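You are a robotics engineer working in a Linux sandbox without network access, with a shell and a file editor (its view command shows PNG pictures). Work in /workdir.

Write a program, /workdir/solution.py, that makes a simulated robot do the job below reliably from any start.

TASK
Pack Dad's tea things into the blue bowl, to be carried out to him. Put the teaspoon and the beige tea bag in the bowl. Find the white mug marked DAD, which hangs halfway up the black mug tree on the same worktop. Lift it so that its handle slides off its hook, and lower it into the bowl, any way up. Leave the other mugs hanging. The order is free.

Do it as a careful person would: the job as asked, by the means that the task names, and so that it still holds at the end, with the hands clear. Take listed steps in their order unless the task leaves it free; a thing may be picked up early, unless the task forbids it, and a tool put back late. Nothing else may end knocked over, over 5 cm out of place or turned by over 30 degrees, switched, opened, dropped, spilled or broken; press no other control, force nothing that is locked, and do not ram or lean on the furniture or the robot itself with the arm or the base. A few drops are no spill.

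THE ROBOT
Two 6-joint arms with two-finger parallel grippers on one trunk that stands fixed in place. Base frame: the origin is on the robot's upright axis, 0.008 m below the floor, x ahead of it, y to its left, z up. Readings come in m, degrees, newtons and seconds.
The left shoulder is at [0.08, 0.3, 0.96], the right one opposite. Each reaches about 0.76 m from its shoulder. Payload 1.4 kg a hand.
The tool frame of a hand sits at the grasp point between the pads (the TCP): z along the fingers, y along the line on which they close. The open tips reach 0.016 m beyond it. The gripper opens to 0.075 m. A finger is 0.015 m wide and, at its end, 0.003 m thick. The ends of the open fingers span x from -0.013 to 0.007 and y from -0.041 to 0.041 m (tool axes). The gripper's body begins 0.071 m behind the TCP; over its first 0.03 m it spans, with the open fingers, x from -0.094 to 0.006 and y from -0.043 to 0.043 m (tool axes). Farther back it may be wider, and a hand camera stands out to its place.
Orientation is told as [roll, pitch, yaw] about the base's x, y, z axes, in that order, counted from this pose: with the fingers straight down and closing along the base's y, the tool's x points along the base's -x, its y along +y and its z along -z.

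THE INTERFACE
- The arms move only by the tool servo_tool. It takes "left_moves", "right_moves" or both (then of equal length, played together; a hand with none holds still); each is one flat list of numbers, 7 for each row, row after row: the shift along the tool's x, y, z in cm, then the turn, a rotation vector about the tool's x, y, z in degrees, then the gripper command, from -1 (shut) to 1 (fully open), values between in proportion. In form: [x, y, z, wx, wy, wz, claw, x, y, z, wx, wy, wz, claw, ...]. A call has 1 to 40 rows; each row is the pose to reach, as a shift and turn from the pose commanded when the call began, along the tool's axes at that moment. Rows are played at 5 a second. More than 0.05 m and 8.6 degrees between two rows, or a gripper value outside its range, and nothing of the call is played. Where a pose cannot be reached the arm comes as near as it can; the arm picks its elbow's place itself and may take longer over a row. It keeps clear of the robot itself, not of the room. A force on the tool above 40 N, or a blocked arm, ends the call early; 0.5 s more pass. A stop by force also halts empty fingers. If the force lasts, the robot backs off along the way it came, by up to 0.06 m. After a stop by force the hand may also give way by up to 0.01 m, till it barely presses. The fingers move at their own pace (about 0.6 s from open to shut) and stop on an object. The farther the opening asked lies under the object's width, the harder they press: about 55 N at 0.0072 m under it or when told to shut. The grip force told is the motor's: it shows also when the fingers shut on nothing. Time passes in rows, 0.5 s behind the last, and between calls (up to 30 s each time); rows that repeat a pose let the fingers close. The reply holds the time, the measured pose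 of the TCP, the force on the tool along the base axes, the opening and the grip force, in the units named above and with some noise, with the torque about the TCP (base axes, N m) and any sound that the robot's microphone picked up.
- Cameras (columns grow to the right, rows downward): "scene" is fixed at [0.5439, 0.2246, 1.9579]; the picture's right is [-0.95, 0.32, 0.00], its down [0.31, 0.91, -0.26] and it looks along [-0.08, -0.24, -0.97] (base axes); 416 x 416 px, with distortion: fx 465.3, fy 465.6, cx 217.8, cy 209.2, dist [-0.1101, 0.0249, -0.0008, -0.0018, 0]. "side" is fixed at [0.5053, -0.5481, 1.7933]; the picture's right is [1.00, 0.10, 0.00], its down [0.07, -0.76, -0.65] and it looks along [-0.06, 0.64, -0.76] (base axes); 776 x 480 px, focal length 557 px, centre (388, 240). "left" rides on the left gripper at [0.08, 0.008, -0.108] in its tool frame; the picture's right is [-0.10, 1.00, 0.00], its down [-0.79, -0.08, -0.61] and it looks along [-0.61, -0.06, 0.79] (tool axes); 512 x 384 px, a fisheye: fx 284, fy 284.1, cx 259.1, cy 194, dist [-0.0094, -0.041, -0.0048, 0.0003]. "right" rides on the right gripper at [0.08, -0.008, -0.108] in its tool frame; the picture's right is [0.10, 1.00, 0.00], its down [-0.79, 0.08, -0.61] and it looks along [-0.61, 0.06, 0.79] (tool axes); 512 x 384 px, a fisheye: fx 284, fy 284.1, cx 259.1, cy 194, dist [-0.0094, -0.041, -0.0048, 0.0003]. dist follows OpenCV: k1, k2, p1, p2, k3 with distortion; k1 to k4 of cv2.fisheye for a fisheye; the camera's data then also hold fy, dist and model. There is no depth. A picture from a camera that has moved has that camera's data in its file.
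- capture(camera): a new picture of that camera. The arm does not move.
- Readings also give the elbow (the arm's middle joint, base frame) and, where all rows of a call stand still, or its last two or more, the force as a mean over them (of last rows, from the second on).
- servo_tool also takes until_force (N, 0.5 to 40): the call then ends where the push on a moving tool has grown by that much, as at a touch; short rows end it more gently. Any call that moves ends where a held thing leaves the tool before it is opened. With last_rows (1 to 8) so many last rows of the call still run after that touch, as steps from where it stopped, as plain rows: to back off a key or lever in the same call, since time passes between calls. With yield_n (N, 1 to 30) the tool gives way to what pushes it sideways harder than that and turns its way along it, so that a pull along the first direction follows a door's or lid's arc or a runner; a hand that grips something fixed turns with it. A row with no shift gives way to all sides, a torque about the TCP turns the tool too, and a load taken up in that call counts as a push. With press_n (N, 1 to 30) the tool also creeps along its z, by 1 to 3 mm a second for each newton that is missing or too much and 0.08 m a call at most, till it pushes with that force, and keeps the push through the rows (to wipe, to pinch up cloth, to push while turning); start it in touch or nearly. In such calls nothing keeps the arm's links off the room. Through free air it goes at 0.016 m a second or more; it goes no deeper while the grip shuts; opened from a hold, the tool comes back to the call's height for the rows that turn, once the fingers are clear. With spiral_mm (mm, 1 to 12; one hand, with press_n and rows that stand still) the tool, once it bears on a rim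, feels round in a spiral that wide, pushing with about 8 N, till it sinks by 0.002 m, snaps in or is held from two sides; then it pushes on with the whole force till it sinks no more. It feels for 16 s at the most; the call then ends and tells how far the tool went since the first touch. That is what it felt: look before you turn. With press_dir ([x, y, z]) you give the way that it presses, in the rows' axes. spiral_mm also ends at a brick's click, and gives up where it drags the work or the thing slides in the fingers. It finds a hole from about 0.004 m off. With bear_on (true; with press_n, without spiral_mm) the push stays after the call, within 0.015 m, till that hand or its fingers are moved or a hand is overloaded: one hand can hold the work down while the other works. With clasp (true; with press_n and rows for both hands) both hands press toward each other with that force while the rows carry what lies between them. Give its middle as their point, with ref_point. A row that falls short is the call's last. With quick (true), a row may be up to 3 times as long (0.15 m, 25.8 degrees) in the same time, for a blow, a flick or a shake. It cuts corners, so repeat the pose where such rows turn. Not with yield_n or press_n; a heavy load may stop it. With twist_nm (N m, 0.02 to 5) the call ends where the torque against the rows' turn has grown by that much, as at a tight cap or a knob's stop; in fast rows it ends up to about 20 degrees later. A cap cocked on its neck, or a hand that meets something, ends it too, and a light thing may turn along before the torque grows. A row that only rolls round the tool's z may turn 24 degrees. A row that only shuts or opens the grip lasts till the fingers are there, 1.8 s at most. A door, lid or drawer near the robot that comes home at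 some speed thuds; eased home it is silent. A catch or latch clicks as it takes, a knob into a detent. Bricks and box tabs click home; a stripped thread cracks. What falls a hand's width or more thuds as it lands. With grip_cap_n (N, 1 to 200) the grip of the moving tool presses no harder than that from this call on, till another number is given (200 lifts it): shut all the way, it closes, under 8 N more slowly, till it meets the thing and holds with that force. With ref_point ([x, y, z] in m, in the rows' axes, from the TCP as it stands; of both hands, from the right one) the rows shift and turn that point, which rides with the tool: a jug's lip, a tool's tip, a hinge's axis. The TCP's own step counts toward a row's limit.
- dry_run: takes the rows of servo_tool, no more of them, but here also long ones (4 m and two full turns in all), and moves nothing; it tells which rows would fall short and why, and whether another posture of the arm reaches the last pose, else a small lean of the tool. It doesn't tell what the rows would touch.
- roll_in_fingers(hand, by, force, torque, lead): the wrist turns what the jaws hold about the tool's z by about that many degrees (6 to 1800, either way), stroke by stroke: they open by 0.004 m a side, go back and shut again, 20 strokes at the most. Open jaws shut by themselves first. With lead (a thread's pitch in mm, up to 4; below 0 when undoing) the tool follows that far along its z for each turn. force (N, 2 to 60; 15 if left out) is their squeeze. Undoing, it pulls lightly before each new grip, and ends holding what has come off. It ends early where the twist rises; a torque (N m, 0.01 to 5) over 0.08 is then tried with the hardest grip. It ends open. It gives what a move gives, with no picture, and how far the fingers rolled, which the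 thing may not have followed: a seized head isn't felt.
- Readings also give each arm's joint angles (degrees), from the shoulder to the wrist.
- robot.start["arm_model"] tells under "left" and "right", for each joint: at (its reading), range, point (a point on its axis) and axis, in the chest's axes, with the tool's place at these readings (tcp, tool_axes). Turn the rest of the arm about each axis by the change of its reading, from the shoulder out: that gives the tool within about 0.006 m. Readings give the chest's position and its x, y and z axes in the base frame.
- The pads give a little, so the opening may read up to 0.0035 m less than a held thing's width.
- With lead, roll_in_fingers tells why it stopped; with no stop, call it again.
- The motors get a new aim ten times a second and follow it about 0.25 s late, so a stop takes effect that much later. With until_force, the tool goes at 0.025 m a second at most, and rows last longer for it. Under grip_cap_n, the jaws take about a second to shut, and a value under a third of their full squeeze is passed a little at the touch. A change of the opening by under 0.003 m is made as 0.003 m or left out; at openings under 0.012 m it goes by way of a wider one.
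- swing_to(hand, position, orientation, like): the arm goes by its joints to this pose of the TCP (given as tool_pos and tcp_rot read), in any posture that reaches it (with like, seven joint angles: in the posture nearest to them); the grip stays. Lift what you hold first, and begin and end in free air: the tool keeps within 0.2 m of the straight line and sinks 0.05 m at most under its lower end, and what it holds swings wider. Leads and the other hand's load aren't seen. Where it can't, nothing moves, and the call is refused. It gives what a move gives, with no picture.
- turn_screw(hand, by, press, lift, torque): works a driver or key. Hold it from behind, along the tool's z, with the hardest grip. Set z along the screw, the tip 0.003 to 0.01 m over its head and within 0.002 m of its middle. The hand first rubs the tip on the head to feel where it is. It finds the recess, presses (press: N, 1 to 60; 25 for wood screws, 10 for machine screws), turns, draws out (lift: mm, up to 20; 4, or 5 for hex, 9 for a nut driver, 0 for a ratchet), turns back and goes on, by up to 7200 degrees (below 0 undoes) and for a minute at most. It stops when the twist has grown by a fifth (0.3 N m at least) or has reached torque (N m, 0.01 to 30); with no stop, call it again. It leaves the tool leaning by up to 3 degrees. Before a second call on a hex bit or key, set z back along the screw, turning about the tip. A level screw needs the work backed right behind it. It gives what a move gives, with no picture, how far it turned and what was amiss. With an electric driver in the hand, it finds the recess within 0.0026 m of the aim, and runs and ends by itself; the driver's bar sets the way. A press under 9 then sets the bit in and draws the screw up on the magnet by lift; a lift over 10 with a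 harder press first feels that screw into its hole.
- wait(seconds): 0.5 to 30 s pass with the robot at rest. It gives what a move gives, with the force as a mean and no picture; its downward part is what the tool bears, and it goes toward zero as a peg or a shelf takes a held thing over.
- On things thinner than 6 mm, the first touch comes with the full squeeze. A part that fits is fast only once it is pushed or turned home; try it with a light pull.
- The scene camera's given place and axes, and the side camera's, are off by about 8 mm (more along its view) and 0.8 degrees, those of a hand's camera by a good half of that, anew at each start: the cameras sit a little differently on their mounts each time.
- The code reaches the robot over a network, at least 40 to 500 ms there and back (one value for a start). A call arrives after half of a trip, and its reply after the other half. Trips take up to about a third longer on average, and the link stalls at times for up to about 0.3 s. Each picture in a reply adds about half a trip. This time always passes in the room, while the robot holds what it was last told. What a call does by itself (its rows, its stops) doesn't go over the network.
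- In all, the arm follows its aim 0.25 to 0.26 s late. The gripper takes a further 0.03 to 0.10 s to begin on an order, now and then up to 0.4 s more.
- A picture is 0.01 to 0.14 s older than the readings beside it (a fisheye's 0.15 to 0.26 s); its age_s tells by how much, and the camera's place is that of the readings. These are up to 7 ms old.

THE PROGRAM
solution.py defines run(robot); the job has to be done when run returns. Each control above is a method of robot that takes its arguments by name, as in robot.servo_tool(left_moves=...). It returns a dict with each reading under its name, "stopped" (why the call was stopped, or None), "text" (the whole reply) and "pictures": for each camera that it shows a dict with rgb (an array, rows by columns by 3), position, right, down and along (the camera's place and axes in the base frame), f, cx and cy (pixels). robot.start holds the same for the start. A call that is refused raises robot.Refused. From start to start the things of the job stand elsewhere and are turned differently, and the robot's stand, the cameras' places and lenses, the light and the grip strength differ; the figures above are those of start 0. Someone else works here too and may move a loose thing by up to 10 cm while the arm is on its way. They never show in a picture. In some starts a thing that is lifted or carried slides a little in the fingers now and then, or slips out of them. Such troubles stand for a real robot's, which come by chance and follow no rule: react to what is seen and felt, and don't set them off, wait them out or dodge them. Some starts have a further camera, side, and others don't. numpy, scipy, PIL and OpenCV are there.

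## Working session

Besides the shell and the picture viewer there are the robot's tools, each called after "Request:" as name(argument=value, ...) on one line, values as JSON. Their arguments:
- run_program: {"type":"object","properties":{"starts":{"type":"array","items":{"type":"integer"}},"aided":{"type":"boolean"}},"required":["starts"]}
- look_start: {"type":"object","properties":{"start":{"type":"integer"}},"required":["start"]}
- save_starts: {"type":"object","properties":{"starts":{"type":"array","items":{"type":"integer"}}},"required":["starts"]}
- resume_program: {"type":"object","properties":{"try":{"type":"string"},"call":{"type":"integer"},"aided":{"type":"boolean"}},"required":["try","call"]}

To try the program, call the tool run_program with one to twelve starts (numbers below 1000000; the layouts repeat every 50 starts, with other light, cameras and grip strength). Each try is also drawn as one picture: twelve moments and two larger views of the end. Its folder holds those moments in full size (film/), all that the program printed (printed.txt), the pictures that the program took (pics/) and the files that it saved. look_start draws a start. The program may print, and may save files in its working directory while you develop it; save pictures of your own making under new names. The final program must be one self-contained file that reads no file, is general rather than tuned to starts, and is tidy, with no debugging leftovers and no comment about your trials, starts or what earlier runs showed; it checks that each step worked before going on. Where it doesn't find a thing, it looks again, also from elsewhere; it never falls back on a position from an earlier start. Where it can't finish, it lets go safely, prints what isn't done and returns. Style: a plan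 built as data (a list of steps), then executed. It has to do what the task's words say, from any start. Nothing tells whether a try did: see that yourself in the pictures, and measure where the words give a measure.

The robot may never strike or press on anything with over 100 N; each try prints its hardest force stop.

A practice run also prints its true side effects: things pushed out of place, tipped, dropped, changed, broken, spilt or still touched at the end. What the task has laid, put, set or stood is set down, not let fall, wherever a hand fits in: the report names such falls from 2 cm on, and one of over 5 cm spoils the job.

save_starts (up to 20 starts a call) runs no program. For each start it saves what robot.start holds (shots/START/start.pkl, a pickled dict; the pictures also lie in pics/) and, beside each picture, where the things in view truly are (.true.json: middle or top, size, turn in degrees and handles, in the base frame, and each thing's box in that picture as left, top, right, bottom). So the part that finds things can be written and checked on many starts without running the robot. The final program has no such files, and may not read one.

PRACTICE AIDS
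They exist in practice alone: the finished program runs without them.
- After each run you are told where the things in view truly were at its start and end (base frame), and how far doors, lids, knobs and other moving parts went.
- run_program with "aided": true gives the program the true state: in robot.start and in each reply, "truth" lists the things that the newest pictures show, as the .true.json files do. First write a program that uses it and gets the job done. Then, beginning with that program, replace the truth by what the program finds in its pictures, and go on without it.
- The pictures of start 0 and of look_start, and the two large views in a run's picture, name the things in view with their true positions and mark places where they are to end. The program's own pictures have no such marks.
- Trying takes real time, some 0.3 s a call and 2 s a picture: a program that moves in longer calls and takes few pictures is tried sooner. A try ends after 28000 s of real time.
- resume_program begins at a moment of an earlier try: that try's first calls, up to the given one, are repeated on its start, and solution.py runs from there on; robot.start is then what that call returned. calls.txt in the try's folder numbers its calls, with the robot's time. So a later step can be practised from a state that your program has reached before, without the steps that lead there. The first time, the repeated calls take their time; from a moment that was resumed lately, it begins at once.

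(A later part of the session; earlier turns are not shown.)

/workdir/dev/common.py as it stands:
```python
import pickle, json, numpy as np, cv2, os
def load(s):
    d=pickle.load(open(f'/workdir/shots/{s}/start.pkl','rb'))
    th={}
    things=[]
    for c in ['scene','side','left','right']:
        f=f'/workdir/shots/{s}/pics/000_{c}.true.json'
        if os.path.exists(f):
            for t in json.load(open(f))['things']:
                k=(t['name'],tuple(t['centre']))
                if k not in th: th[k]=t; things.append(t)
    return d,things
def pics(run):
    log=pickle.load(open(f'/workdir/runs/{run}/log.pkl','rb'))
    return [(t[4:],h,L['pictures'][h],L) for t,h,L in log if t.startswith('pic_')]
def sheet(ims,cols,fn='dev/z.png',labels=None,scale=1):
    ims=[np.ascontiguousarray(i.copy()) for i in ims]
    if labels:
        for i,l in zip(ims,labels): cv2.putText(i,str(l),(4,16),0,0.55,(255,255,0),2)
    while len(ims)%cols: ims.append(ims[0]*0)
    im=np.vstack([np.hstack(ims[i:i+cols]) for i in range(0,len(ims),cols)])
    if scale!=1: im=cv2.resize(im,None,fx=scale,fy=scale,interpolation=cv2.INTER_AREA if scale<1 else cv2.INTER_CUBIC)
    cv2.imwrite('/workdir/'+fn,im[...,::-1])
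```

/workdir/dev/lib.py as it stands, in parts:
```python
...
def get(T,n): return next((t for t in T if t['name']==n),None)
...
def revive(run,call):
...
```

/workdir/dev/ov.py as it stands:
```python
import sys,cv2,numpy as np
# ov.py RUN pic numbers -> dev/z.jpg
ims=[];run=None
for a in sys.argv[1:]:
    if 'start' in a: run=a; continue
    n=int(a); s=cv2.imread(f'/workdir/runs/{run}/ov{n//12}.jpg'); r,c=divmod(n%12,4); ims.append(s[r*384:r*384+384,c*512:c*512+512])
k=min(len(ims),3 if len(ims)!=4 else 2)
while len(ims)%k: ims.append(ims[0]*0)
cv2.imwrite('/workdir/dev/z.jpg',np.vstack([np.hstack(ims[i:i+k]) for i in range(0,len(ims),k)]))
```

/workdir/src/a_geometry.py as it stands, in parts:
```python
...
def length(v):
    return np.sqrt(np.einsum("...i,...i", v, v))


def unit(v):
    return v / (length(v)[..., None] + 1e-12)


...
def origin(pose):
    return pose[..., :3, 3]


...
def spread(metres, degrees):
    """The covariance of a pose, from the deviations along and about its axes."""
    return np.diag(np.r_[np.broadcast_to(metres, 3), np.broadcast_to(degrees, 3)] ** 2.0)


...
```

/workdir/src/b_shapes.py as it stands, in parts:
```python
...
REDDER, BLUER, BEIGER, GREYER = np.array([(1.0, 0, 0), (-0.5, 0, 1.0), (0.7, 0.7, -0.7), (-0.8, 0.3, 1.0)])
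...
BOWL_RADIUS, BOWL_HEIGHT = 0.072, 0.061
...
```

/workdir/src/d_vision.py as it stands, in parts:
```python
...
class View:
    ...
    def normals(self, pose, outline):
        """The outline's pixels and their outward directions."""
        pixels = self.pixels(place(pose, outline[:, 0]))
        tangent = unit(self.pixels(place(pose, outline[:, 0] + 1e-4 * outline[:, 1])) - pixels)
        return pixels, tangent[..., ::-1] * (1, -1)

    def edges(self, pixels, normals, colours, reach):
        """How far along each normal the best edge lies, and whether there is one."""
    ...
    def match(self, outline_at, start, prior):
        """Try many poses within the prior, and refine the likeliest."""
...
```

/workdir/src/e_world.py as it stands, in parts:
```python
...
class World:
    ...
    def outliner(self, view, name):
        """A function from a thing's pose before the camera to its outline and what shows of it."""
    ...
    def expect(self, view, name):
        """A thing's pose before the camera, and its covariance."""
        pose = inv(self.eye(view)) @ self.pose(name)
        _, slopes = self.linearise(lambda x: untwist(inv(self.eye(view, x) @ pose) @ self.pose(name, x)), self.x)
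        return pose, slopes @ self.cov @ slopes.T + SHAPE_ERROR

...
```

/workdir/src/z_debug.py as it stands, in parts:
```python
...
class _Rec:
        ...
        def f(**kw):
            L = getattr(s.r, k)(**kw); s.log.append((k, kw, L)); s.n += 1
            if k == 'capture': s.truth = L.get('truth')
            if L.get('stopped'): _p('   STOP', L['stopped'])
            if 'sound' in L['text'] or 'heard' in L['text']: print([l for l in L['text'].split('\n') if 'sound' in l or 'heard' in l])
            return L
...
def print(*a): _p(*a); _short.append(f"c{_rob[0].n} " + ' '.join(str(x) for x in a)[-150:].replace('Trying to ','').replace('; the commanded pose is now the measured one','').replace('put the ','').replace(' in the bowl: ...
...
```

Request:
run_program(starts=[27,41,33,36,18,21,24,23], aided=true)

```text
start 27: the program ran to its end; ended at 324 s after 146 calls; force stops 0; side effects: none; picture: runs/020_start27/film.png
truly, at the start (base frame, m): teaspoon middle [0.612, -0.177, 0.922], turned -53.0 degrees; cereal bowl middle [0.614, 0.028, 0.949], turned -83.0 degrees; tea bag middle [0.681, 0.164, 0.922], turned 42.0 degrees; mug middle [0.731, 0.164, 1.11], turned 172.0 degrees; microwave door middle [0.757, -0.268, 1.062], turned to 0.0 degrees (shut 0.0, open 100.0); mug middle [0.774, 0.224, 0.995], turned 117.0 degrees; microwave stop button middle [0.767, -0.486, 0.965], slid to -0.0 (shut 0.0, open 0.002); mug middle [0.766, 0.085, 0.995], turned -123.0 degrees; mug tree middle [0.81, 0.152, 1.126], turned -83.0 degrees; microwave start button middle [0.772, -0.529, 0.965], slid to -0.0 (shut 0.0, open 0.002)
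truly, at the end (base frame, m): teaspoon middle [0.645, 0.06, 0.967], turned -85.0 degrees; cereal bowl middle [0.614, 0.028, 0.949], turned -83.0 degrees; tea bag middle [0.613, 0.029, 0.929], turned 61.0 degrees; mug middle [0.595, 0.029, 0.996], turned -169.0 degrees
truly, parts that move: microwave door turns from 0 (shut) to 100 (open) degrees: 0 at the start, 0 to 0 on the way, 0 at the end; microwave stop button slides from 0 (shut) to 2 (open) mm: -0 at the start, -0 to -0 on the way, -0 at the end; microwave start button slides from 0 (shut) to 2 (open) mm: -0 at the start, -0 to -0 on the way, -0 at the end; microwave turntable turns from 0 (shut) to 90 (open) degrees: 0 at the start, 0 to 0 on the way, 0 at the end; pan cupboard door turns from 0 (shut) to 108 (open) degrees: 0 at the start, 0 to 0 on the way, 0 at the end; microwave time dial turns from 0 (shut) to 330 (open) degrees: 0 at the start, 0 to 0 on the way, 0 at the end
c19 tea bag: the tea bag is no longer where it was
c30 tea bag: the tea bag is no longer where it was
c40 tea bag: the tea bag is no longer where it was
chg0.00 gap1 bag:l t55 l-0 s1 w45 chg0.69 gap1 oon:l t60 l0 s8 w7 chg0.63 dad[0.64 0.38] mug:l t91 l-0 s0 w10 gap3 chg0.92

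start 41: the program ran to its end; ended at 487 s after 215 calls; force stops 0; side effects: none; picture: runs/020_start41/film.png
truly, at the start (base frame, m): teaspoon middle [0.554, -0.083, 0.916], turned 22.0 degrees; cereal bowl middle [0.629, 0.11, 0.944], turned 95.0 degrees; tea bag middle [0.545, 0.233, 0.916], turned 177.0 degrees; mug middle [0.765, 0.164, 1.104], turned 166.0 degrees; microwave stop button middle [0.688, -0.429, 0.96], slid to -0.0 (shut 0.0, open 0.002); microwave start button middle [0.689, -0.473, 0.96], slid to -0.0 (shut 0.0, open 0.002); microwave door middle [0.7, -0.212, 1.056], turned to 0.0 degrees (shut 0.0, open 100.0); microwave time dial middle [0.679, -0.452, 1.062], turned to 0.0 degrees (shut 0.0, open 330.0); mug middle [0.814, 0.22, 0.989], turned 111.0 degrees
truly, at the end (base frame, m): teaspoon middle [0.557, -0.087, 0.916], turned 15.0 degrees; cereal bowl middle [0.628, 0.11, 0.944], turned 98.0 degrees; tea bag middle [0.629, 0.11, 0.923], turned 167.0 degrees; mug middle [0.62, 0.102, 0.98], turned -167.0 degrees; microwave door middle [0.7, -0.212, 1.056], turned to 0.0 degrees (shut 0.0, open 100.0)
truly, parts that move: microwave stop button slides from 0 (shut) to 2 (open) mm: -0 at the start, -0 to -0 on the way, -0 at the end; microwave start button slides from 0 (shut) to 2 (open) mm: -0 at the start, -0 to -0 on the way, -0 at the end; microwave door turns from 0 (shut) to 100 (open) degrees: 0 at the start, 0 to 0 on the way, 0 at the end; microwave time dial turns from 0 (shut) to 330 (open) degrees: 0 at the start, 0 to 0 on the way, 0 at the end; microwave turntable turns from 0 (shut) to 90 (open) degrees: 0 at the start, 0 to 0 on the way, 0 at the end; pan cupboard door turns from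 0 (shut) to 108 (open) degrees: 0 at the start, 0 to 0 on the way, 0 at the end
c59 teaspoon: the teaspoon has turned in the fingers
c90 teaspoon: the teaspoon has turned in the fingers
c107 teaspoon: the teaspoon is no longer where it was
c117 teaspoon: the teaspoon is no longer where it was
c125 teaspoon: the teaspoon is no longer where it was
c133 teaspoon: the teaspoon is no longer where it was
c141 teaspoon: the teaspoon is no longer where it was
c149 teaspoon: the teaspoon is no longer where it was
c157 teaspoon: the teaspoon is no longer where it was
c165 teaspoon: the teaspoon is no longer where it was
c215 Not done: teaspoon in the bowl
chg0.00 gap-1 bag:l t35 l0 s0 w46 chg0.44 gap0 gap0 gap-1 gap0 dad[0.76 0.  ] mug:l t91 l-0 s0 w10 gap2 chg0.91

start 33: the program ran to its end; ended at 512 s after 233 calls; force stops 0; side effects: none; picture: runs/020_start33/film.png
truly, at the start (base frame, m): teaspoon middle [0.565, -0.118, 0.922], turned -5.0 degrees; cereal bowl middle [0.561, 0.085, 0.949], turned -103.0 degrees; tea bag middle [0.568, 0.245, 0.922], turned 94.0 degrees; mug middle [0.735, 0.223, 1.109], turned 168.0 degrees; microwave stop button middle [0.677, -0.372, 0.965], slid to -0.0 (shut 0.0, open 0.002); microwave start button middle [0.679, -0.416, 0.965], slid to -0.0 (shut 0.0, open 0.002); microwave time dial middle [0.669, -0.395, 1.067], turned to 0.0 degrees (shut 0.0, open 330.0); microwave door middle [0.684, -0.154, 1.062], turned to 0.0 degrees (shut 0.0, open 100.0); mug middle [0.783, 0.28, 0.994], turned 113.0 degrees; mug middle [0.765, 0.142, 0.994], turned -127.0 degrees; mug tree middle [0.813, 0.206, 1.125], turned -87.0 degrees; bakeware cupboard door middle [0.543, -0.483, 0.517], turned to 0.0 degrees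 (shut 0.0, open 108.0)
truly, at the end (base frame, m): teaspoon middle [0.546, 0.009, 0.982], turned -81.0 degrees; cereal bowl middle [0.56, 0.086, 0.949], turned -103.0 degrees; tea bag middle [0.561, 0.085, 0.929], turned 59.0 degrees; mug middle [0.553, 0.082, 0.984], turned -169.0 degrees; microwave door middle [0.684, -0.154, 1.062], turned to 0.0 degrees (shut 0.0, open 100.0); microwave time dial middle [0.669, -0.395, 1.067], turned to 0.0 degrees (shut 0.0, open 330.0)
truly, parts that move: microwave stop button slides from 0 (shut) to 2 (open) mm: -0 at the start, -0 to -0 on the way, -0 at the end; microwave start button slides from 0 (shut) to 2 (open) mm: -0 at the start, -0 to -0 on the way, -0 at the end; microwave time dial turns from 0 (shut) to 330 (open) degrees: 0 at the start, 0 to 0 on the way, 0 at the end; microwave door turns from 0 (shut) to 100 (open) degrees: 0 at the start, 0 to 0 on the way, 0 at the end; bakeware cupboard door turns from 0 (shut) to 108 (open) degrees: 0 at the start, 0 to 0 on the way, 0 at the end; microwave turntable turns from 0 (shut) to 90 (open) degrees: 0 at the start, 0 to 0 on the way, 0 at the end; pan cupboard door turns from 0 (shut) to 108 (open) degrees: 0 at the start, 0 to 0 on the way, 0 at the end
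c61 teaspoon: stopped in row 15 (left hand): the held thing left the tool
c71 teaspoon: the teaspoon is no longer where it was
c81 teaspoon: the teaspoon is no longer where it was
c89 teaspoon: the teaspoon is no longer where it was
c99 teaspoon: the teaspoon is no longer where it was
c107 teaspoon: the teaspoon is no longer where it was
c115 teaspoon: the teaspoon is no longer where it was
c125 teaspoon: the teaspoon is no longer where it was
c135 teaspoon: the teaspoon is no longer where it was
c145 teaspoon: the teaspoon is no longer where it was
c182 lower the mug marked DAD into the bowl: the bowl has moved
c195 lower the mug marked DAD into the bowl: the bowl has moved
c207 lower the mug marked DAD into the bowl: the bowl has moved
c233 Not done: teaspoon in the bowl
chg0.00 gap-1 bag:l t25 l0 s0 w47 chg0.39 gap-1 oon:l t60 l0 s0 w6 dad[0.77 0.  ] mug:l t91 l-0 s0 w10 gap1 chg0.93

start 36: the program ran to its end; ended at 257 s after 115 calls; force stops 0; side effects: none; picture: runs/020_start36/film.png
truly, at the start (base frame, m): teaspoon middle [0.591, -0.15, 0.917], turned 83.0 degrees; cereal bowl middle [0.525, 0.012, 0.944], turned -86.0 degrees; tea bag middle [0.487, 0.236, 0.917], turned 98.0 degrees; mug middle [0.648, 0.142, 1.105], turned 169.0 degrees; microwave stop button middle [0.649, -0.421, 0.961], slid to -0.0 (shut 0.0, open 0.002); microwave start button middle [0.652, -0.465, 0.961], slid to -0.0 (shut 0.0, open 0.002); microwave door middle [0.649, -0.202, 1.057], turned to 0.0 degrees (shut 0.0, open 100.0); microwave time dial middle [0.642, -0.443, 1.062], turned to 0.0 degrees (shut 0.0, open 330.0); mug middle [0.694, 0.201, 0.99], turned 114.0 degrees
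truly, at the end (base frame, m): teaspoon middle [0.563, -0.011, 0.962], turned 99.0 degrees; cereal bowl middle [0.525, 0.012, 0.944], turned -86.0 degrees; tea bag middle [0.525, 0.011, 0.924], turned 136.0 degrees; mug middle [0.506, 0.012, 0.991], turned -165.0 degrees; microwave door middle [0.649, -0.202, 1.057], turned to 0.0 degrees (shut 0.0, open 100.0); microwave time dial middle [0.642, -0.443, 1.062], turned to 0.0 degrees (shut 0.0, open 330.0); mug middle [0.694, 0.201, 0.99], turned 114.0 degrees
truly, parts that move: microwave stop button slides from 0 (shut) to 2 (open) mm: -0 at the start, -0 to -0 on the way, -0 at the end; microwave start button slides from 0 (shut) to 2 (open) mm: -0 at the start, -0 to -0 on the way, -0 at the end; microwave door turns from 0 (shut) to 100 (open) degrees: 0 at the start, 0 to 0 on the way, 0 at the end; microwave time dial turns from 0 (shut) to 330 (open) degrees: 0 at the start, 0 to 0 on the way, 0 at the end; microwave turntable turns from 0 (shut) to 90 (open) degrees: 0 at the start, 0 to 0 on the way, 0 at the end; pan cupboard door turns from 0 (shut) to 108 (open) degrees: 0 at the start, 0 to 0 on the way, 0 at the end
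chg0.00 gap-1 bag:l t30 l-0 s5 w44 chg0.45 gap-2 oon:r t50 l-4 s45 w21 chg0.63 dad[0.84 0.31] mug:l t91 l-0 s0 w10 gap2 chg0.91

start 18: the program ran to its end; ended at 234 s after 116 calls; force stops 0; side effects: none; picture: runs/020_start18/film.png
truly, at the start (base frame, m): teaspoon middle [0.561, -0.217, 0.905], turned -65.0 degrees; cereal bowl middle [0.507, -0.046, 0.932], turned 176.0 degrees; tea bag middle [0.63, 0.072, 0.905], turned -75.0 degrees; mug middle [0.683, 0.068, 1.092], turned 159.0 degrees; microwave stop button middle [0.585, -0.476, 0.948], slid to -0.0 (shut 0.0, open 0.002); microwave start button middle [0.58, -0.519, 0.948], slid to -0.0 (shut 0.0, open 0.002); microwave door middle [0.624, -0.261, 1.045], turned to 0.0 degrees (shut 0.0, open 100.0); microwave time dial middle [0.574, -0.496, 1.05], turned to 0.0 degrees (shut 0.0, open 330.0); mug middle [0.739, 0.118, 0.977], turned 104.0 degrees
truly, at the end (base frame, m): teaspoon middle [0.483, -0.012, 0.95], turned -14.0 degrees; cereal bowl middle [0.507, -0.046, 0.932], turned 176.0 degrees; tea bag middle [0.508, -0.047, 0.912], turned -103.0 degrees; mug middle [0.49, -0.062, 0.98], turned -164.0 degrees; microwave door middle [0.624, -0.261, 1.045], turned to -0.0 degrees (shut 0.0, open 100.0); microwave time dial middle [0.574, -0.496, 1.05], turned to 0.0 degrees (shut 0.0, open 330.0); microwave stop button middle [0.585, -0.476, 0.948], slid to -0.0 (shut 0.0, open 0.002)
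truly, parts that move: microwave stop button slides from 0 (shut) to 2 (open) mm: -0 at the start, -0 to -0 on the way, -0 at the end; microwave start button slides from 0 (shut) to 2 (open) mm: -0 at the start, -0 to -0 on the way, -0 at the end; microwave door turns from 0 (shut) to 100 (open) degrees: 0 at the start, 0 to 0 on the way, -0 at the end; microwave time dial turns from 0 (shut) to 330 (open) degrees: 0 at the start, 0 to 0 on the way, 0 at the end; microwave turntable turns from 0 (shut) to 90 (open) degrees: 0 at the start, 0 to 0 on the way, 0 at the end; pan cupboard door turns from 0 (shut) to 108 (open) degrees: 0 at the start, 0 to 0 on the way, 0 at the end
chg0.00 gap-0 bag:l t45 l0 s10 w45 chg0.53 gap-2 oon:r t45 l0 s45 w21 chg0.43 dad[0.81 0.  ] mug:l t91 l-0 s0 w10 gap5 chg0.93

start 21: the program ran to its end; ended at 364 s after 170 calls; force stops 0; side effects: none; picture: runs/020_start21/film.png
truly, at the start (base frame, m): teaspoon middle [0.621, -0.002, 0.908], turned 115.0 degrees; cereal bowl middle [0.562, 0.175, 0.935], turned -91.0 degrees; tea bag middle [0.601, 0.325, 0.908], turned -149.0 degrees; mug middle [0.697, 0.321, 1.095], turned 168.0 degrees; microwave start button middle [0.697, -0.38, 0.951], slid to -0.0 (shut 0.0, open 0.002); microwave time dial middle [0.687, -0.359, 1.053], turned to 0.0 degrees (shut 0.0, open 330.0); mug middle [0.728, 0.24, 0.98], turned -127.0 degrees; mug middle [0.744, 0.379, 0.98], turned 113.0 degrees; mug tree middle [0.776, 0.305, 1.112], turned -87.0 degrees; microwave door middle [0.699, -0.118, 1.048], turned to 0.0 degrees (shut 0.0, open 100.0); bakeware cupboard door middle [0.562, -0.449, 0.503], turned to 0.0 degrees (shut 0.0, open 108.0)
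truly, at the end (base frame, m): teaspoon middle [0.606, 0.186, 0.955], turned 153.0 degrees; cereal bowl middle [0.561, 0.176, 0.935], turned -94.0 degrees; tea bag middle [0.562, 0.176, 0.915], turned -106.0 degrees; mug middle [0.545, 0.158, 0.983], turned -151.0 degrees; microwave time dial middle [0.687, -0.359, 1.053], turned to 0.0 degrees (shut 0.0, open 330.0)
truly, parts that move: microwave start button slides from 0 (shut) to 2 (open) mm: -0 at the start, -0 to -0 on the way, -0 at the end; microwave time dial turns from 0 (shut) to 330 (open) degrees: 0 at the start, 0 to 0 on the way, 0 at the end; microwave door turns from 0 (shut) to 100 (open) degrees: 0 at the start, 0 to 0 on the way, 0 at the end; bakeware cupboard door turns from 0 (shut) to 108 (open) degrees: 0 at the start, 0 to 0 on the way, 0 at the end; microwave stop button slides from 0 (shut) to 2 (open) mm: -0 at the start, -0 to -0 on the way, -0 at the end; microwave turntable turns from 0 (shut) to 90 (open) degrees: 0 at the start, 0 to 0 on the way, 0 at the end; pan cupboard door turns from 0 (shut) to 108 (open) degrees: 0 at the start, 0 to 0 on the way, 0 at the end
c66 teaspoon: the teaspoon is not in the fingers
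c88 teaspoon: the teaspoon is not in the fingers
chg0.00 gap-1 bag:l t50 l-0 s0 w43 chg0.48 gap-1 gap-3 gap-2 oon:l t35 l0 s15 w21 chg0.35 dad[0.81 0.35] mug:l t90 l0 s0 w10 gap12 chg0.94

start 24: the program ran to its end; ended at 250 s after 128 calls; force stops 0; side effects: none; picture: runs/020_start24/film.png
truly, at the start (base frame, m): teaspoon middle [0.631, -0.131, 0.913], turned -45.0 degrees; cereal bowl middle [0.584, 0.027, 0.94], turned -91.0 degrees; tea bag middle [0.524, 0.159, 0.913], turned -42.0 degrees; mug middle [0.717, 0.146, 1.101], turned 164.0 degrees; microwave stop button middle [0.67, -0.412, 0.957], slid to -0.0 (shut 0.0, open 0.002); microwave start button middle [0.669, -0.456, 0.957], slid to -0.0 (shut 0.0, open 0.002); microwave time dial middle [0.661, -0.434, 1.058], turned to 0.0 degrees (shut 0.0, open 330.0); microwave door middle [0.689, -0.195, 1.053], turned to 0.0 degrees (shut 0.0, open 100.0); mug middle [0.768, 0.2, 0.986], turned 109.0 degrees; mug middle [0.742, 0.063, 0.986], turned -131.0 degrees; mug tree middle [0.794, 0.124, 1.117], turned -91.0 degrees
truly, at the end (base frame, m): teaspoon middle [0.563, 0.065, 0.958], turned -12.0 degrees; cereal bowl middle [0.583, 0.026, 0.94], turned -91.0 degrees; tea bag middle [0.583, 0.026, 0.92], turned -34.0 degrees; mug middle [0.574, 0.019, 0.979], turned 171.0 degrees; microwave door middle [0.689, -0.195, 1.053], turned to 0.0 degrees (shut 0.0, open 100.0); microwave time dial middle [0.661, -0.434, 1.058], turned to 0.0 degrees (shut 0.0, open 330.0)
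truly, parts that move: microwave stop button slides from 0 (shut) to 2 (open) mm: -0 at the start, -0 to -0 on the way, -0 at the end; microwave start button slides from 0 (shut) to 2 (open) mm: -0 at the start, -0 to -0 on the way, -0 at the end; microwave time dial turns from 0 (shut) to 330 (open) degrees: 0 at the start, 0 to 0 on the way, 0 at the end; microwave door turns from 0 (shut) to 100 (open) degrees: 0 at the start, 0 to 0 on the way, 0 at the end; pan cupboard door turns from 0 (shut) to 108 (open) degrees: 0 at the start, 0 to 0 on the way, 0 at the end; microwave turntable turns from 0 (shut) to 90 (open) degrees: 0 at the start, 0 to 0 on the way, 0 at the end
c45 teaspoon: the teaspoon lies otherwise than the grip was planned for
chg0.00 gap-1 bag:l t20 l0 s5 w47 chg0.43 gap2 oon:r t30 l0 s0 w6 chg0.26 dad[0.82 0.  ] mug:l t92 l-0 s0 w10 gap-9 chg0.92

start 23: the program ran to its end; ended at 320 s after 142 calls; force stops 0; side effects: none; picture: runs/020_start23/film.png
truly, at the start (base frame, m): teaspoon middle [0.605, -0.165, 0.911], turned -10.0 degrees; cereal bowl middle [0.555, -0.056, 0.939], turned -89.0 degrees; tea bag middle [0.523, 0.084, 0.911], turned -74.0 degrees; mug middle [0.685, 0.067, 1.099], turned 166.0 degrees; microwave door middle [0.668, -0.369, 1.052], turned to 0.0 degrees (shut 0.0, open 100.0); microwave stop button middle [0.655, -0.586, 0.955], slid to -0.0 (shut 0.0, open 0.002); mug middle [0.735, 0.123, 0.984], turned 111.0 degrees; pan cupboard door middle [0.51, -0.173, 0.507], turned to 0.0 degrees (shut 0.0, open 108.0); microwave start button middle [0.656, -0.63, 0.955], slid to -0.0 (shut 0.0, open 0.002); microwave time dial middle [0.647, -0.609, 1.056], turned to 0.0 degrees (shut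 0.0, open 330.0); mug middle [0.713, -0.015, 0.984], turned -129.0 degrees
truly, at the end (base frame, m): teaspoon middle [0.533, -0.027, 0.954], turned -1.0 degrees; cereal bowl middle [0.555, -0.055, 0.939], turned -89.0 degrees; tea bag middle [0.556, -0.055, 0.918], turned -32.0 degrees; mug middle [0.545, -0.072, 0.985], turned -167.0 degrees; microwave door middle [0.668, -0.369, 1.052], turned to 0.0 degrees (shut 0.0, open 100.0)
truly, parts that move: microwave door turns from 0 (shut) to 100 (open) degrees: 0 at the start, 0 to 0 on the way, 0 at the end; microwave stop button slides from 0 (shut) to 2 (open) mm: -0 at the start, -0 to -0 on the way, -0 at the end; pan cupboard door turns from 0 (shut) to 108 (open) degrees: 0 at the start, 0 to 0 on the way, 0 at the end; microwave start button slides from 0 (shut) to 2 (open) mm: -0 at the start, -0 to -0 on the way, -0 at the end; microwave time dial turns from 0 (shut) to 330 (open) degrees: 0 at the start, 0 to 0 on the way, 0 at the end; microwave turntable turns from 0 (shut) to 90 (open) degrees: 0 at the start, 0 to 0 on the way, 0 at the end
c29 tea bag: stopped in row 8 (left hand): the held thing left the tool
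chg0.00 gap-1 gap-1 bag:l t25 l-0 s5 w47 chg0.45 gap-3 oon:r t35 l0 s25 w8 chg0.30 dad[0.81 0.34] mug:l t91 l-0 s0 w10 gap2 chg0.89
```

```bash
cd /workdir; f(){ sed -n "/ $2 /,/ $3 /p" runs/020_start$1/detail.txt | grep -v "^>\| n[12] at" | cut -c1-170 | sed 's/miss.*F/F/; s/dad.*//'; }; f 27 c13 c19; echo; f 41 c45 c59; f 41 c98 c117; echo; f 33 c55 c71; f 33 c177 c182; cd dev; python3 sg.py 020
```

```text
  pic5 c13 scene bowl+1.00/1.0 tree+0.74/0.6 room+0.96/0.9 bag+0.88/0.9 spoon+1.00/1.0 |  bowl[-3,1,-1]  bag[-3,1,0] poon[-2,-1,-1] 
     c14 l n22 at [0.614 0.195 0.091] F [-5  1  0] w 0.0749 g 0
  pic6 c15 left bowl+0.59/1.0 tree+0.68/0.6 room+1.00/0.6 bag+0.99/1.0 spoon.0.00/0.4 |  bowl[-4,2,-1]  bag[-5,2,0] poon[-3,0,0] 
     c16 l n6 at [0.652 0.191 0.049] F [-6  0  1] w 0.0749 g 0
  pic7 c17 left bowl.0.47/0.8 tree.0.37/0.6 room.0.83/0.5 bag+0.90/1.0 |  bowl[-3,2,-1]  bag[-4,1,-1] poon[-2,0,-1] 
     c18 l n8 at [0.668 0.175 0.025] F [-7  0  0] w 0.0749 g 0
  pic8 c19 left bowlX0.29/0.7 tree+0.44/0.6 roomX0.32/0.7 bagX0.39/0.9 spoonX0.00/1.0 |  bowl[-4,2,0]  bag[-5,2,1] poon[-3,1,1] 

  pic16 c45 left bowlX0.15/1.0 tree+0.42/0.6 room+0.98/0.5 spoon.0.55/1.0 |  bowl[3,0,1]  bag[4,-1,11] poon[3,0,2] 
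     c46 l n8 at [ 0.545 -0.085  0.027] F [ 2 -1  2] w 0.0257 g 0
  pic17 c47 left bowlX0.34/1.0 tree+0.44/0.5 room.1.00/0.5 spoon.0.55/1.0 |  bowl[4,-1,1]  bag[4,-2,11] poon[3,0,2] 
     c58 l n7 at [ 0.522 -0.092  0.047] F [ 0  1 -2] w 0.0062 g 28
  pic18 c59 left bowlX0.13/1.0 tree+0.42/0.7 room+0.97/0.5 spoonX0.22/0.5 |  bowl[4,-1,0]  bag[4,-2,10] poon[3,-3,3] 
     c99 l n10 at [ 0.478 -0.113  0.059] F [-2  4  0] w 0.0254 g 0
     c101 l n5 at [ 0.458 -0.119  0.072] F [-1  3  0] w 0.0254 g 0
     c102 l n24 at [0.26  0.246 0.209] F [ 1 -1  3] w 0.0254 g 0
  pic24 c103 scene bowl+0.93/1.0 tree+0.87/0.6 room+0.99/1.0 spoon+1.00/1.0 |  bowl[4,-1,1]  bag[4,-2,11] poon[4,-1,4] 
     c104 l n23 at [ 0.542 -0.056  0.093] F [-5  6 -1] w 0.0464 g 0
  pic25 c105 left bowlX0.31/1.0 tree+0.46/0.7 spoon+0.91/1.0 |  bowl[4,-1,1]  bag[4,-2,11] poon[3,-1,3] 
     c106 l n5 at [ 0.565 -0.086  0.046] F [-5  7 -1] w 0.0464 g 0
  pic26 c107 left bowlX0.22/1.0 tree.0.42/0.6 spoonX0.41/1.0 |  bowl[4,-1,1]  bag[4,-2,11] poon[3,-1,3] 
Trying to put the teaspoon in the bowl: the teaspoon is no longer where it was
     c109 l n9 at [ 0.53  -0.096  0.102] F [ 1  1 -1] w 0.0464 g 0
     c110 l n30 at [0.262 0.246 0.206] F [ 0 -2  2] w 0.0464 g 0
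  pic27 c111 scene bowl+0.91/1.0 tree+0.87/0.6 room+0.99/1.0 spoon+1.00/1.0 |  bowl[4,-1,1]  bag[4,-2,11] poon[3,-1,3] 
     c112 l n24 at [ 0.543 -0.057  0.085] F [-4  6  0] w 0.0464 g 0
  pic28 c113 left bowlX0.27/1.0 tree+0.45/0.7 spoon+0.84/1.0 |  bowl[3,-1,1]  bag[4,-2,11] poon[3,-1,4] 
     c114 l n5 at [ 0.565 -0.085  0.044] F [-6  7  0] w 0.0464 g 0
  pic29 c115 left bowlX0.18/1.0 tree.0.40/0.6 spoon.0.44/1.0 |  bowl[3,-1,1]  bag[4,-2,11] poon[3,-1,4] 
     c116 l n8 at [ 0.589 -0.081  0.025] F [-1 -1  1] w 0.0464 g 0
  pic30 c117 left bowlX0.04/0.9 treeX0.09/0.5 room+0.51/0.5 spoonX0.00/0.8 |  bowl[3,-1,1]  bag[4,-2,11] poon[3,-1,4] 

     c58 l n7 at [ 0.539 -0.119  0.05 ] F [-4  4 -3] w 0.0059 g 42
  pic18 c59 left bowl.0.33/0.4 tree+0.51/0.5 |  bowl[8,-5,-1]  bag[8,-6,7] poon[8,-6,0] 
  pic19 c60 scene bowl+1.00/1.0 tree+0.90/0.6 room+0.96/0.8 spoon+1.00/0.5 |  bowl[8,-5,-1]  bag[8,-6,7] poon[7,-5,-1] 
   STOP stopped in row 15 (left hand): the held thing left the tool; the commanded pose is now the measured one
Trying to put the teaspoon in the bowl: stopped in row 15 (left hand): the held thing left the tool; the commanded pose is now the measured one
     c64 l n9 at [0.52  0.    0.166] F [ 2 -1  0] w 0.0261 g 0
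     c65 l n19 at [0.261 0.243 0.198] F [ 1 -1  2] w 0.0261 g 0
  pic20 c66 scene bowl+0.97/1.0 tree+0.88/0.6 room+0.91/1.0 |  bowl[8,-6,-1]  bag[8,-6,7] 
  pic21 c67 side bowl+0.97/1.0 tree+0.84/0.8 room+0.97/1.0 |  bowl[8,-6,-1]  bag[8,-7,7] 
  pic22 c68 left bowl+0.90/1.0 tree+0.87/0.7 room+1.00/1.0 |  bowl[8,-6,-1]  bag[9,-7,7] 
  pic23 c69 right bowl+0.82/1.0 tree+0.70/0.5 room+0.94/1.0 |  bowl[9,-6,-1]  bag[9,-6,7] poon[-60,-120,-61] 
     c70 r n26 at [ 0.454 -0.151  0.11 ] F [-4  1 -2] w 0.0265 g 0
  pic24 c71 right bowl+0.81/0.7 tree+0.83/0.3 room+0.71/0.5 spoonX0.42/1.0 |  bowl[8,-7,-1]  bag[8,-8,7] poon[-61,-121,-60] 
  pic80 c177 left bowl+0.78/0.6 tree+0.48/0.4 room.0.57/0.2 mug.0.43/0.7 |  bowl[6,-9,2]  bag[6,-10,10] poon[-63,-124,-58] mug[3,-11,2] 
     c180 l n9 at [0.512 0.047 0.088] F [-1  0 -1] w 0.0101 g 59
  pic81 c182 left bowlX0.28/0.8 room+0.76/0.3 mug+0.48/0.3 |  bowl[6,-9,2]  bag[6,-10,10] poon[-63,-124,-58] mug[8,-8,3] 
020_start18 c56 r op46 spot42 y-2 tilt45 lean-0 skew-45 Fz7 dz-0.2 w21.1 
020_start21 c65 l op25 spot-18 y-1 tilt45 lean2 skew25 Fz3 dz1.9 w0.0 FAIL
020_start21 c87 l op26 spot1 y1 tilt45 lean0 skew25 Fz3 dz2.6 w0.0 FAIL
020_start21 c110 l op46 spot47 y1 tilt34 lean0 skew15 Fz4 dz0.0 w20.9 
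020_start23 c80 r op26 spot-18 y-0 tilt35 lean0 skew-25 Fz8 dz-0.2 w7.8 
020_start24 c63 r op26 spot-2 y-0 tilt-30 lean0 skew-0 Fz7 dz0.1 w6.5 
020_start27 c86 l op27 spot-20 y-1 tilt60 lean-0 skew-8 Fz2 dz0.0 w7.4 
020_start33 c56 l op26 spot-5 y-1 tilt60 lean-0 skew-0 Fz2 dz0.0 w5.9 
020_start36 c58 r op46 spot44 y3 tilt50 lean-4 skew45 Fz6 dz-0.4 w20.9 
020_start41 c56 l op26 spot-2 y-1 tilt65 lean0 skew8 Fz5 dz0.0 w6.6 
020_start41 c87 l op27 spot-20 y-2 tilt64 lean2 skew0 Fz2 dz0.3 w7.4 
```

```bash
cd /workdir; python3 dev/ov.py 020_start27 8 020_start41 16 18 26 30 020_start33 24 20 81 19; sed -n "/ c71 /,/ c81 /p" runs/020_start33/detail.txt | cut -c1-150 | sed 's/miss.*F/F/; s/dad.*//'
```

```text
  pic24 c71 right bowl+0.81/0.7 tree+0.83/0.3 room+0.71/0.5 spoonX0.42/1.0 |  bowl[8,-7,-1]  bag[8,-8,7] poon[-61,-121,-60] 
Trying to put the teaspoon in the bowl: the teaspoon is no longer where it was
     c72 r n1 at [ 0.455 -0.149  0.111] F [-1  1  1] w 0.0265 g 0
> locate teaspoon
     c73 r n25 at [ 0.264 -0.245  0.204] F [ 0 -1  0] w 0.0265 g 0
  pic25 c74 scene bowl+0.97/1.0 tree+0.88/0.6 room+0.92/1.0 spoonX0.41/1.0 |  bowl[8,-7,-1]  bag[8,-8,7] poon[-61,-121,-60] 
  pic26 c75 side bowl+0.98/1.0 tree+0.83/0.8 room+0.97/1.0 spoonX0.38/1.0 |  bowl[8,-7,-1]  bag[8,-8,7] poon[-61,-121,-60] 
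  pic27 c76 left bowl+0.92/1.0 tree+0.87/0.7 room+1.00/1.0 spoonX0.32/1.0 |  bowl[8,-7,-1]  bag[8,-8,7] poon[-61,-121,-60] 
  pic28 c77 right bowl+0.83/1.0 tree+0.68/0.8 room+0.94/1.0 spoon+0.73/1.0 |  bowl[8,-7,-1]  bag[8,-8,7] poon[-61,-121,-60] 
> reach teaspoon
     c78 r n25 at [ 0.45  -0.151  0.107] F [-7  0 -4] w 0.0265 g 0
  pic29 c79 right bowl+0.81/0.7 tree+0.83/0.3 room+0.68/0.5 spoon.0.43/1.0 |  bowl[7,-8,0]  bag[7,-9,8] poon[-61,-121,-60] 
     c80 r n6 at [ 0.486 -0.134  0.069] F [0 1 0] w 0.0265 g 0
  pic30 c81 right bowl.0.47/0.6 tree.0.66/0.2 room+0.86/0.5 spoonX0.39/1.0 |  bowl[7,-8,0]  bag[7,-9,8] poon[-61,-121,-60] 
```

View /workdir/dev/z.jpg

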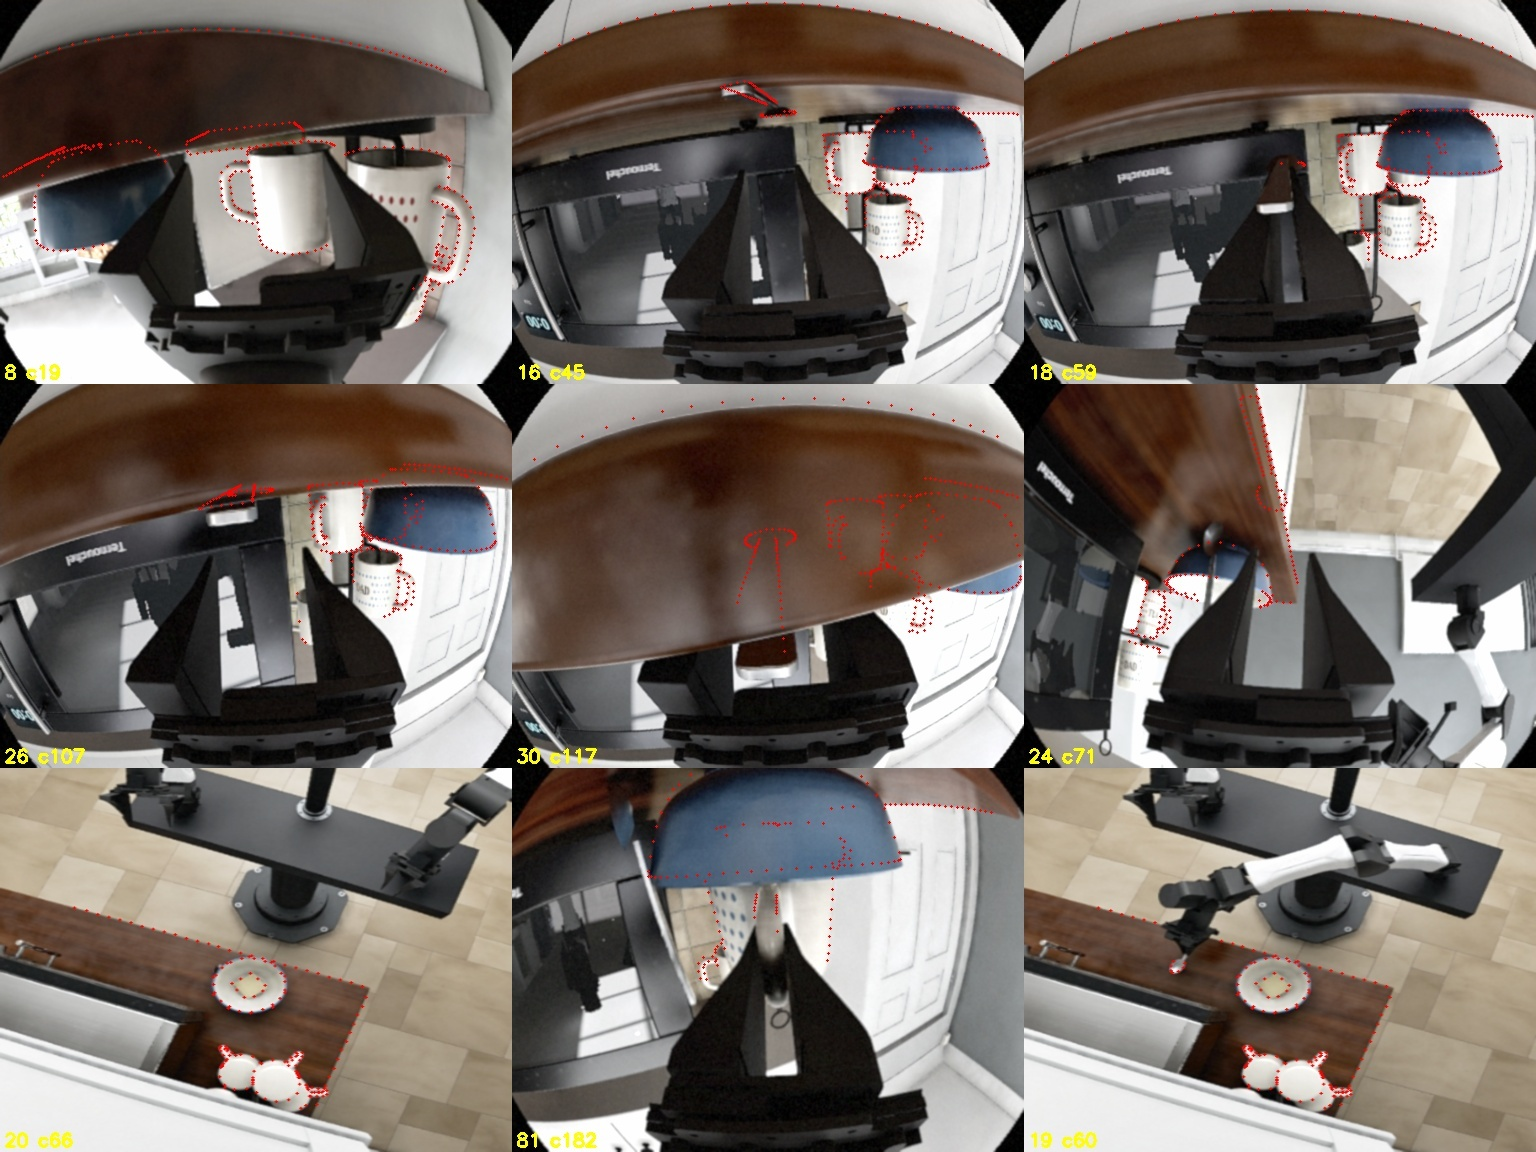

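```bash
cd /workdir/dev; cat > u15.py <<'EOF'
from lib import *
import lib
mixes=[(-.5,0,1),(-.8,0,1),(-1,0,1),(-1.5,0,1.4),(-2,0,2)]
R=[]
runs=[os.path.basename(d) for d in sorted(glob.glob('/workdir/runs/019*')+glob.glob('/workdir/runs/020*')+glob.glob('/workdir/runs/016*'))][int(sys.argv[1])::2]
_l=pickle.load; cache={}
def ld(f):
    if f.name not in cache:
        if len(cache)>1: cache.clear()
        cache[f.name]=_l(f)
    return cache[f.name]
pickle.load=ld
for run in runs:
    cache.clear(); S=_l(open(f'/workdir/runs/{run}/states.pkl','rb'))
    for c,s in S.items():
        el=unit(origin(s['eye'])-origin(s['poses']['bowl'])-BOWL_HEIGHT*Z)[2]
        if el>.15 and c%4: continue
        w,v,L=revive(run,c); t=get(L['truth'],'cereal bowl')
        if not t or length((t['centre']-origin(w.pose('bowl')))[:2])>.025: continue
        pose,doubt=w.expect(v,'bowl'); row=[]
        for m in mixes:
            lib.BLUER[:]=m; M=v.match(w.outliner(v,'bowl'),pose,2*doubt+spread((.004,.004,0),(0,0,3))); row.append(M.support)
        if M.share>.5: R.append([el,*row])
np.save(f'/tmp/r{sys.argv[1]}.npy',R)
EOF
export OMP_NUM_THREADS=1; python3 u15.py 0 & python3 u15.py 1; wait; python3 -c "
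import numpy as np; np.set_printoptions(precision=2,suppress=True)
R=np.vstack([np.load(f'/tmp/r{i}.npy') for i in (0,1)])
for m in (R[:,0]<.15,(R[:,0]>=.15)&(R[:,0]<.7),R[:,0]>=.7): print(m.sum()); print(np.percentile(R[m,1:],[0,3,10,50],axis=0))"
```

```text
128
[[0.05 0.18 0.22 0.23 0.24]
 [0.17 0.25 0.31 0.46 0.44]
 [0.23 0.32 0.44 0.55 0.56]
 [0.53 0.54 0.62 0.66 0.67]]
56
[[0.6  0.61 0.59 0.61 0.61]
 [0.64 0.63 0.61 0.61 0.62]
 [0.67 0.65 0.64 0.65 0.64]
 [0.83 0.82 0.78 0.78 0.79]]
105
[[0.64 0.64 0.65 0.58 0.64]
 [0.75 0.75 0.75 0.74 0.77]
 [0.8  0.81 0.82 0.8  0.83]
 [0.89 0.92 0.93 0.91 0.93]]
```

```bash
cd /workdir/dev; cat > u16.py <<'EOF'
from lib import *
import lib
lib.BLUER[:]=(-1.5,0,1.4); ims=[]
for run,c in [('020_start33',182),('020_start33',177),('020_start41',45),('020_start27',19)]:
    w,v,L=revive(run,c); pose,doubt=w.expect(v,'bowl'); M=v.match(w.outliner(v,'bowl'),pose,2*doubt+spread((.004,.004,0),(0,0,3)))
    o,s=w.outliner(v,'bowl')(M.pose); o=o[s]; px,n=v.normals(M.pose,o); g,f=v.edges(px,n,o[:,2],2); print(M.support,M.share,f.mean())
    lo=np.maximum(px.min(0)-15,0).astype(int); hi=(px.max(0)+15).astype(int); z=700/(hi[0]-lo[0])
    im=(np.clip(v.image,0,1.1)**.7/1.07*255).astype('uint8'); im=cv2.warpAffine(im,np.array([[z,0,-z*lo[0]],[0,z,-z*lo[1]]]),(700,400),flags=cv2.INTER_CUBIC)
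    for q,ok in zip(px,f&(abs(g)<1.2)): cv2.circle(im,tuple(((q-lo)*z).round().astype(int).tolist()),2,(0,255,0) if ok else (255,0,0),-1)
    ims.append(im)
cv2.imwrite('z.jpg',np.vstack([np.hstack(ims[:2]),np.hstack(ims[2:])])[...,::-1])
EOF
python3 u16.py
```

```text
0.7931034482758621 0.7909090909090909 0.896551724137931
0.873015873015873 0.5727272727272728 0.8888888888888888
0.6636363636363637 1.0 0.7272727272727273
0.38666666666666666 0.6818181818181818 0.41333333333333333
```

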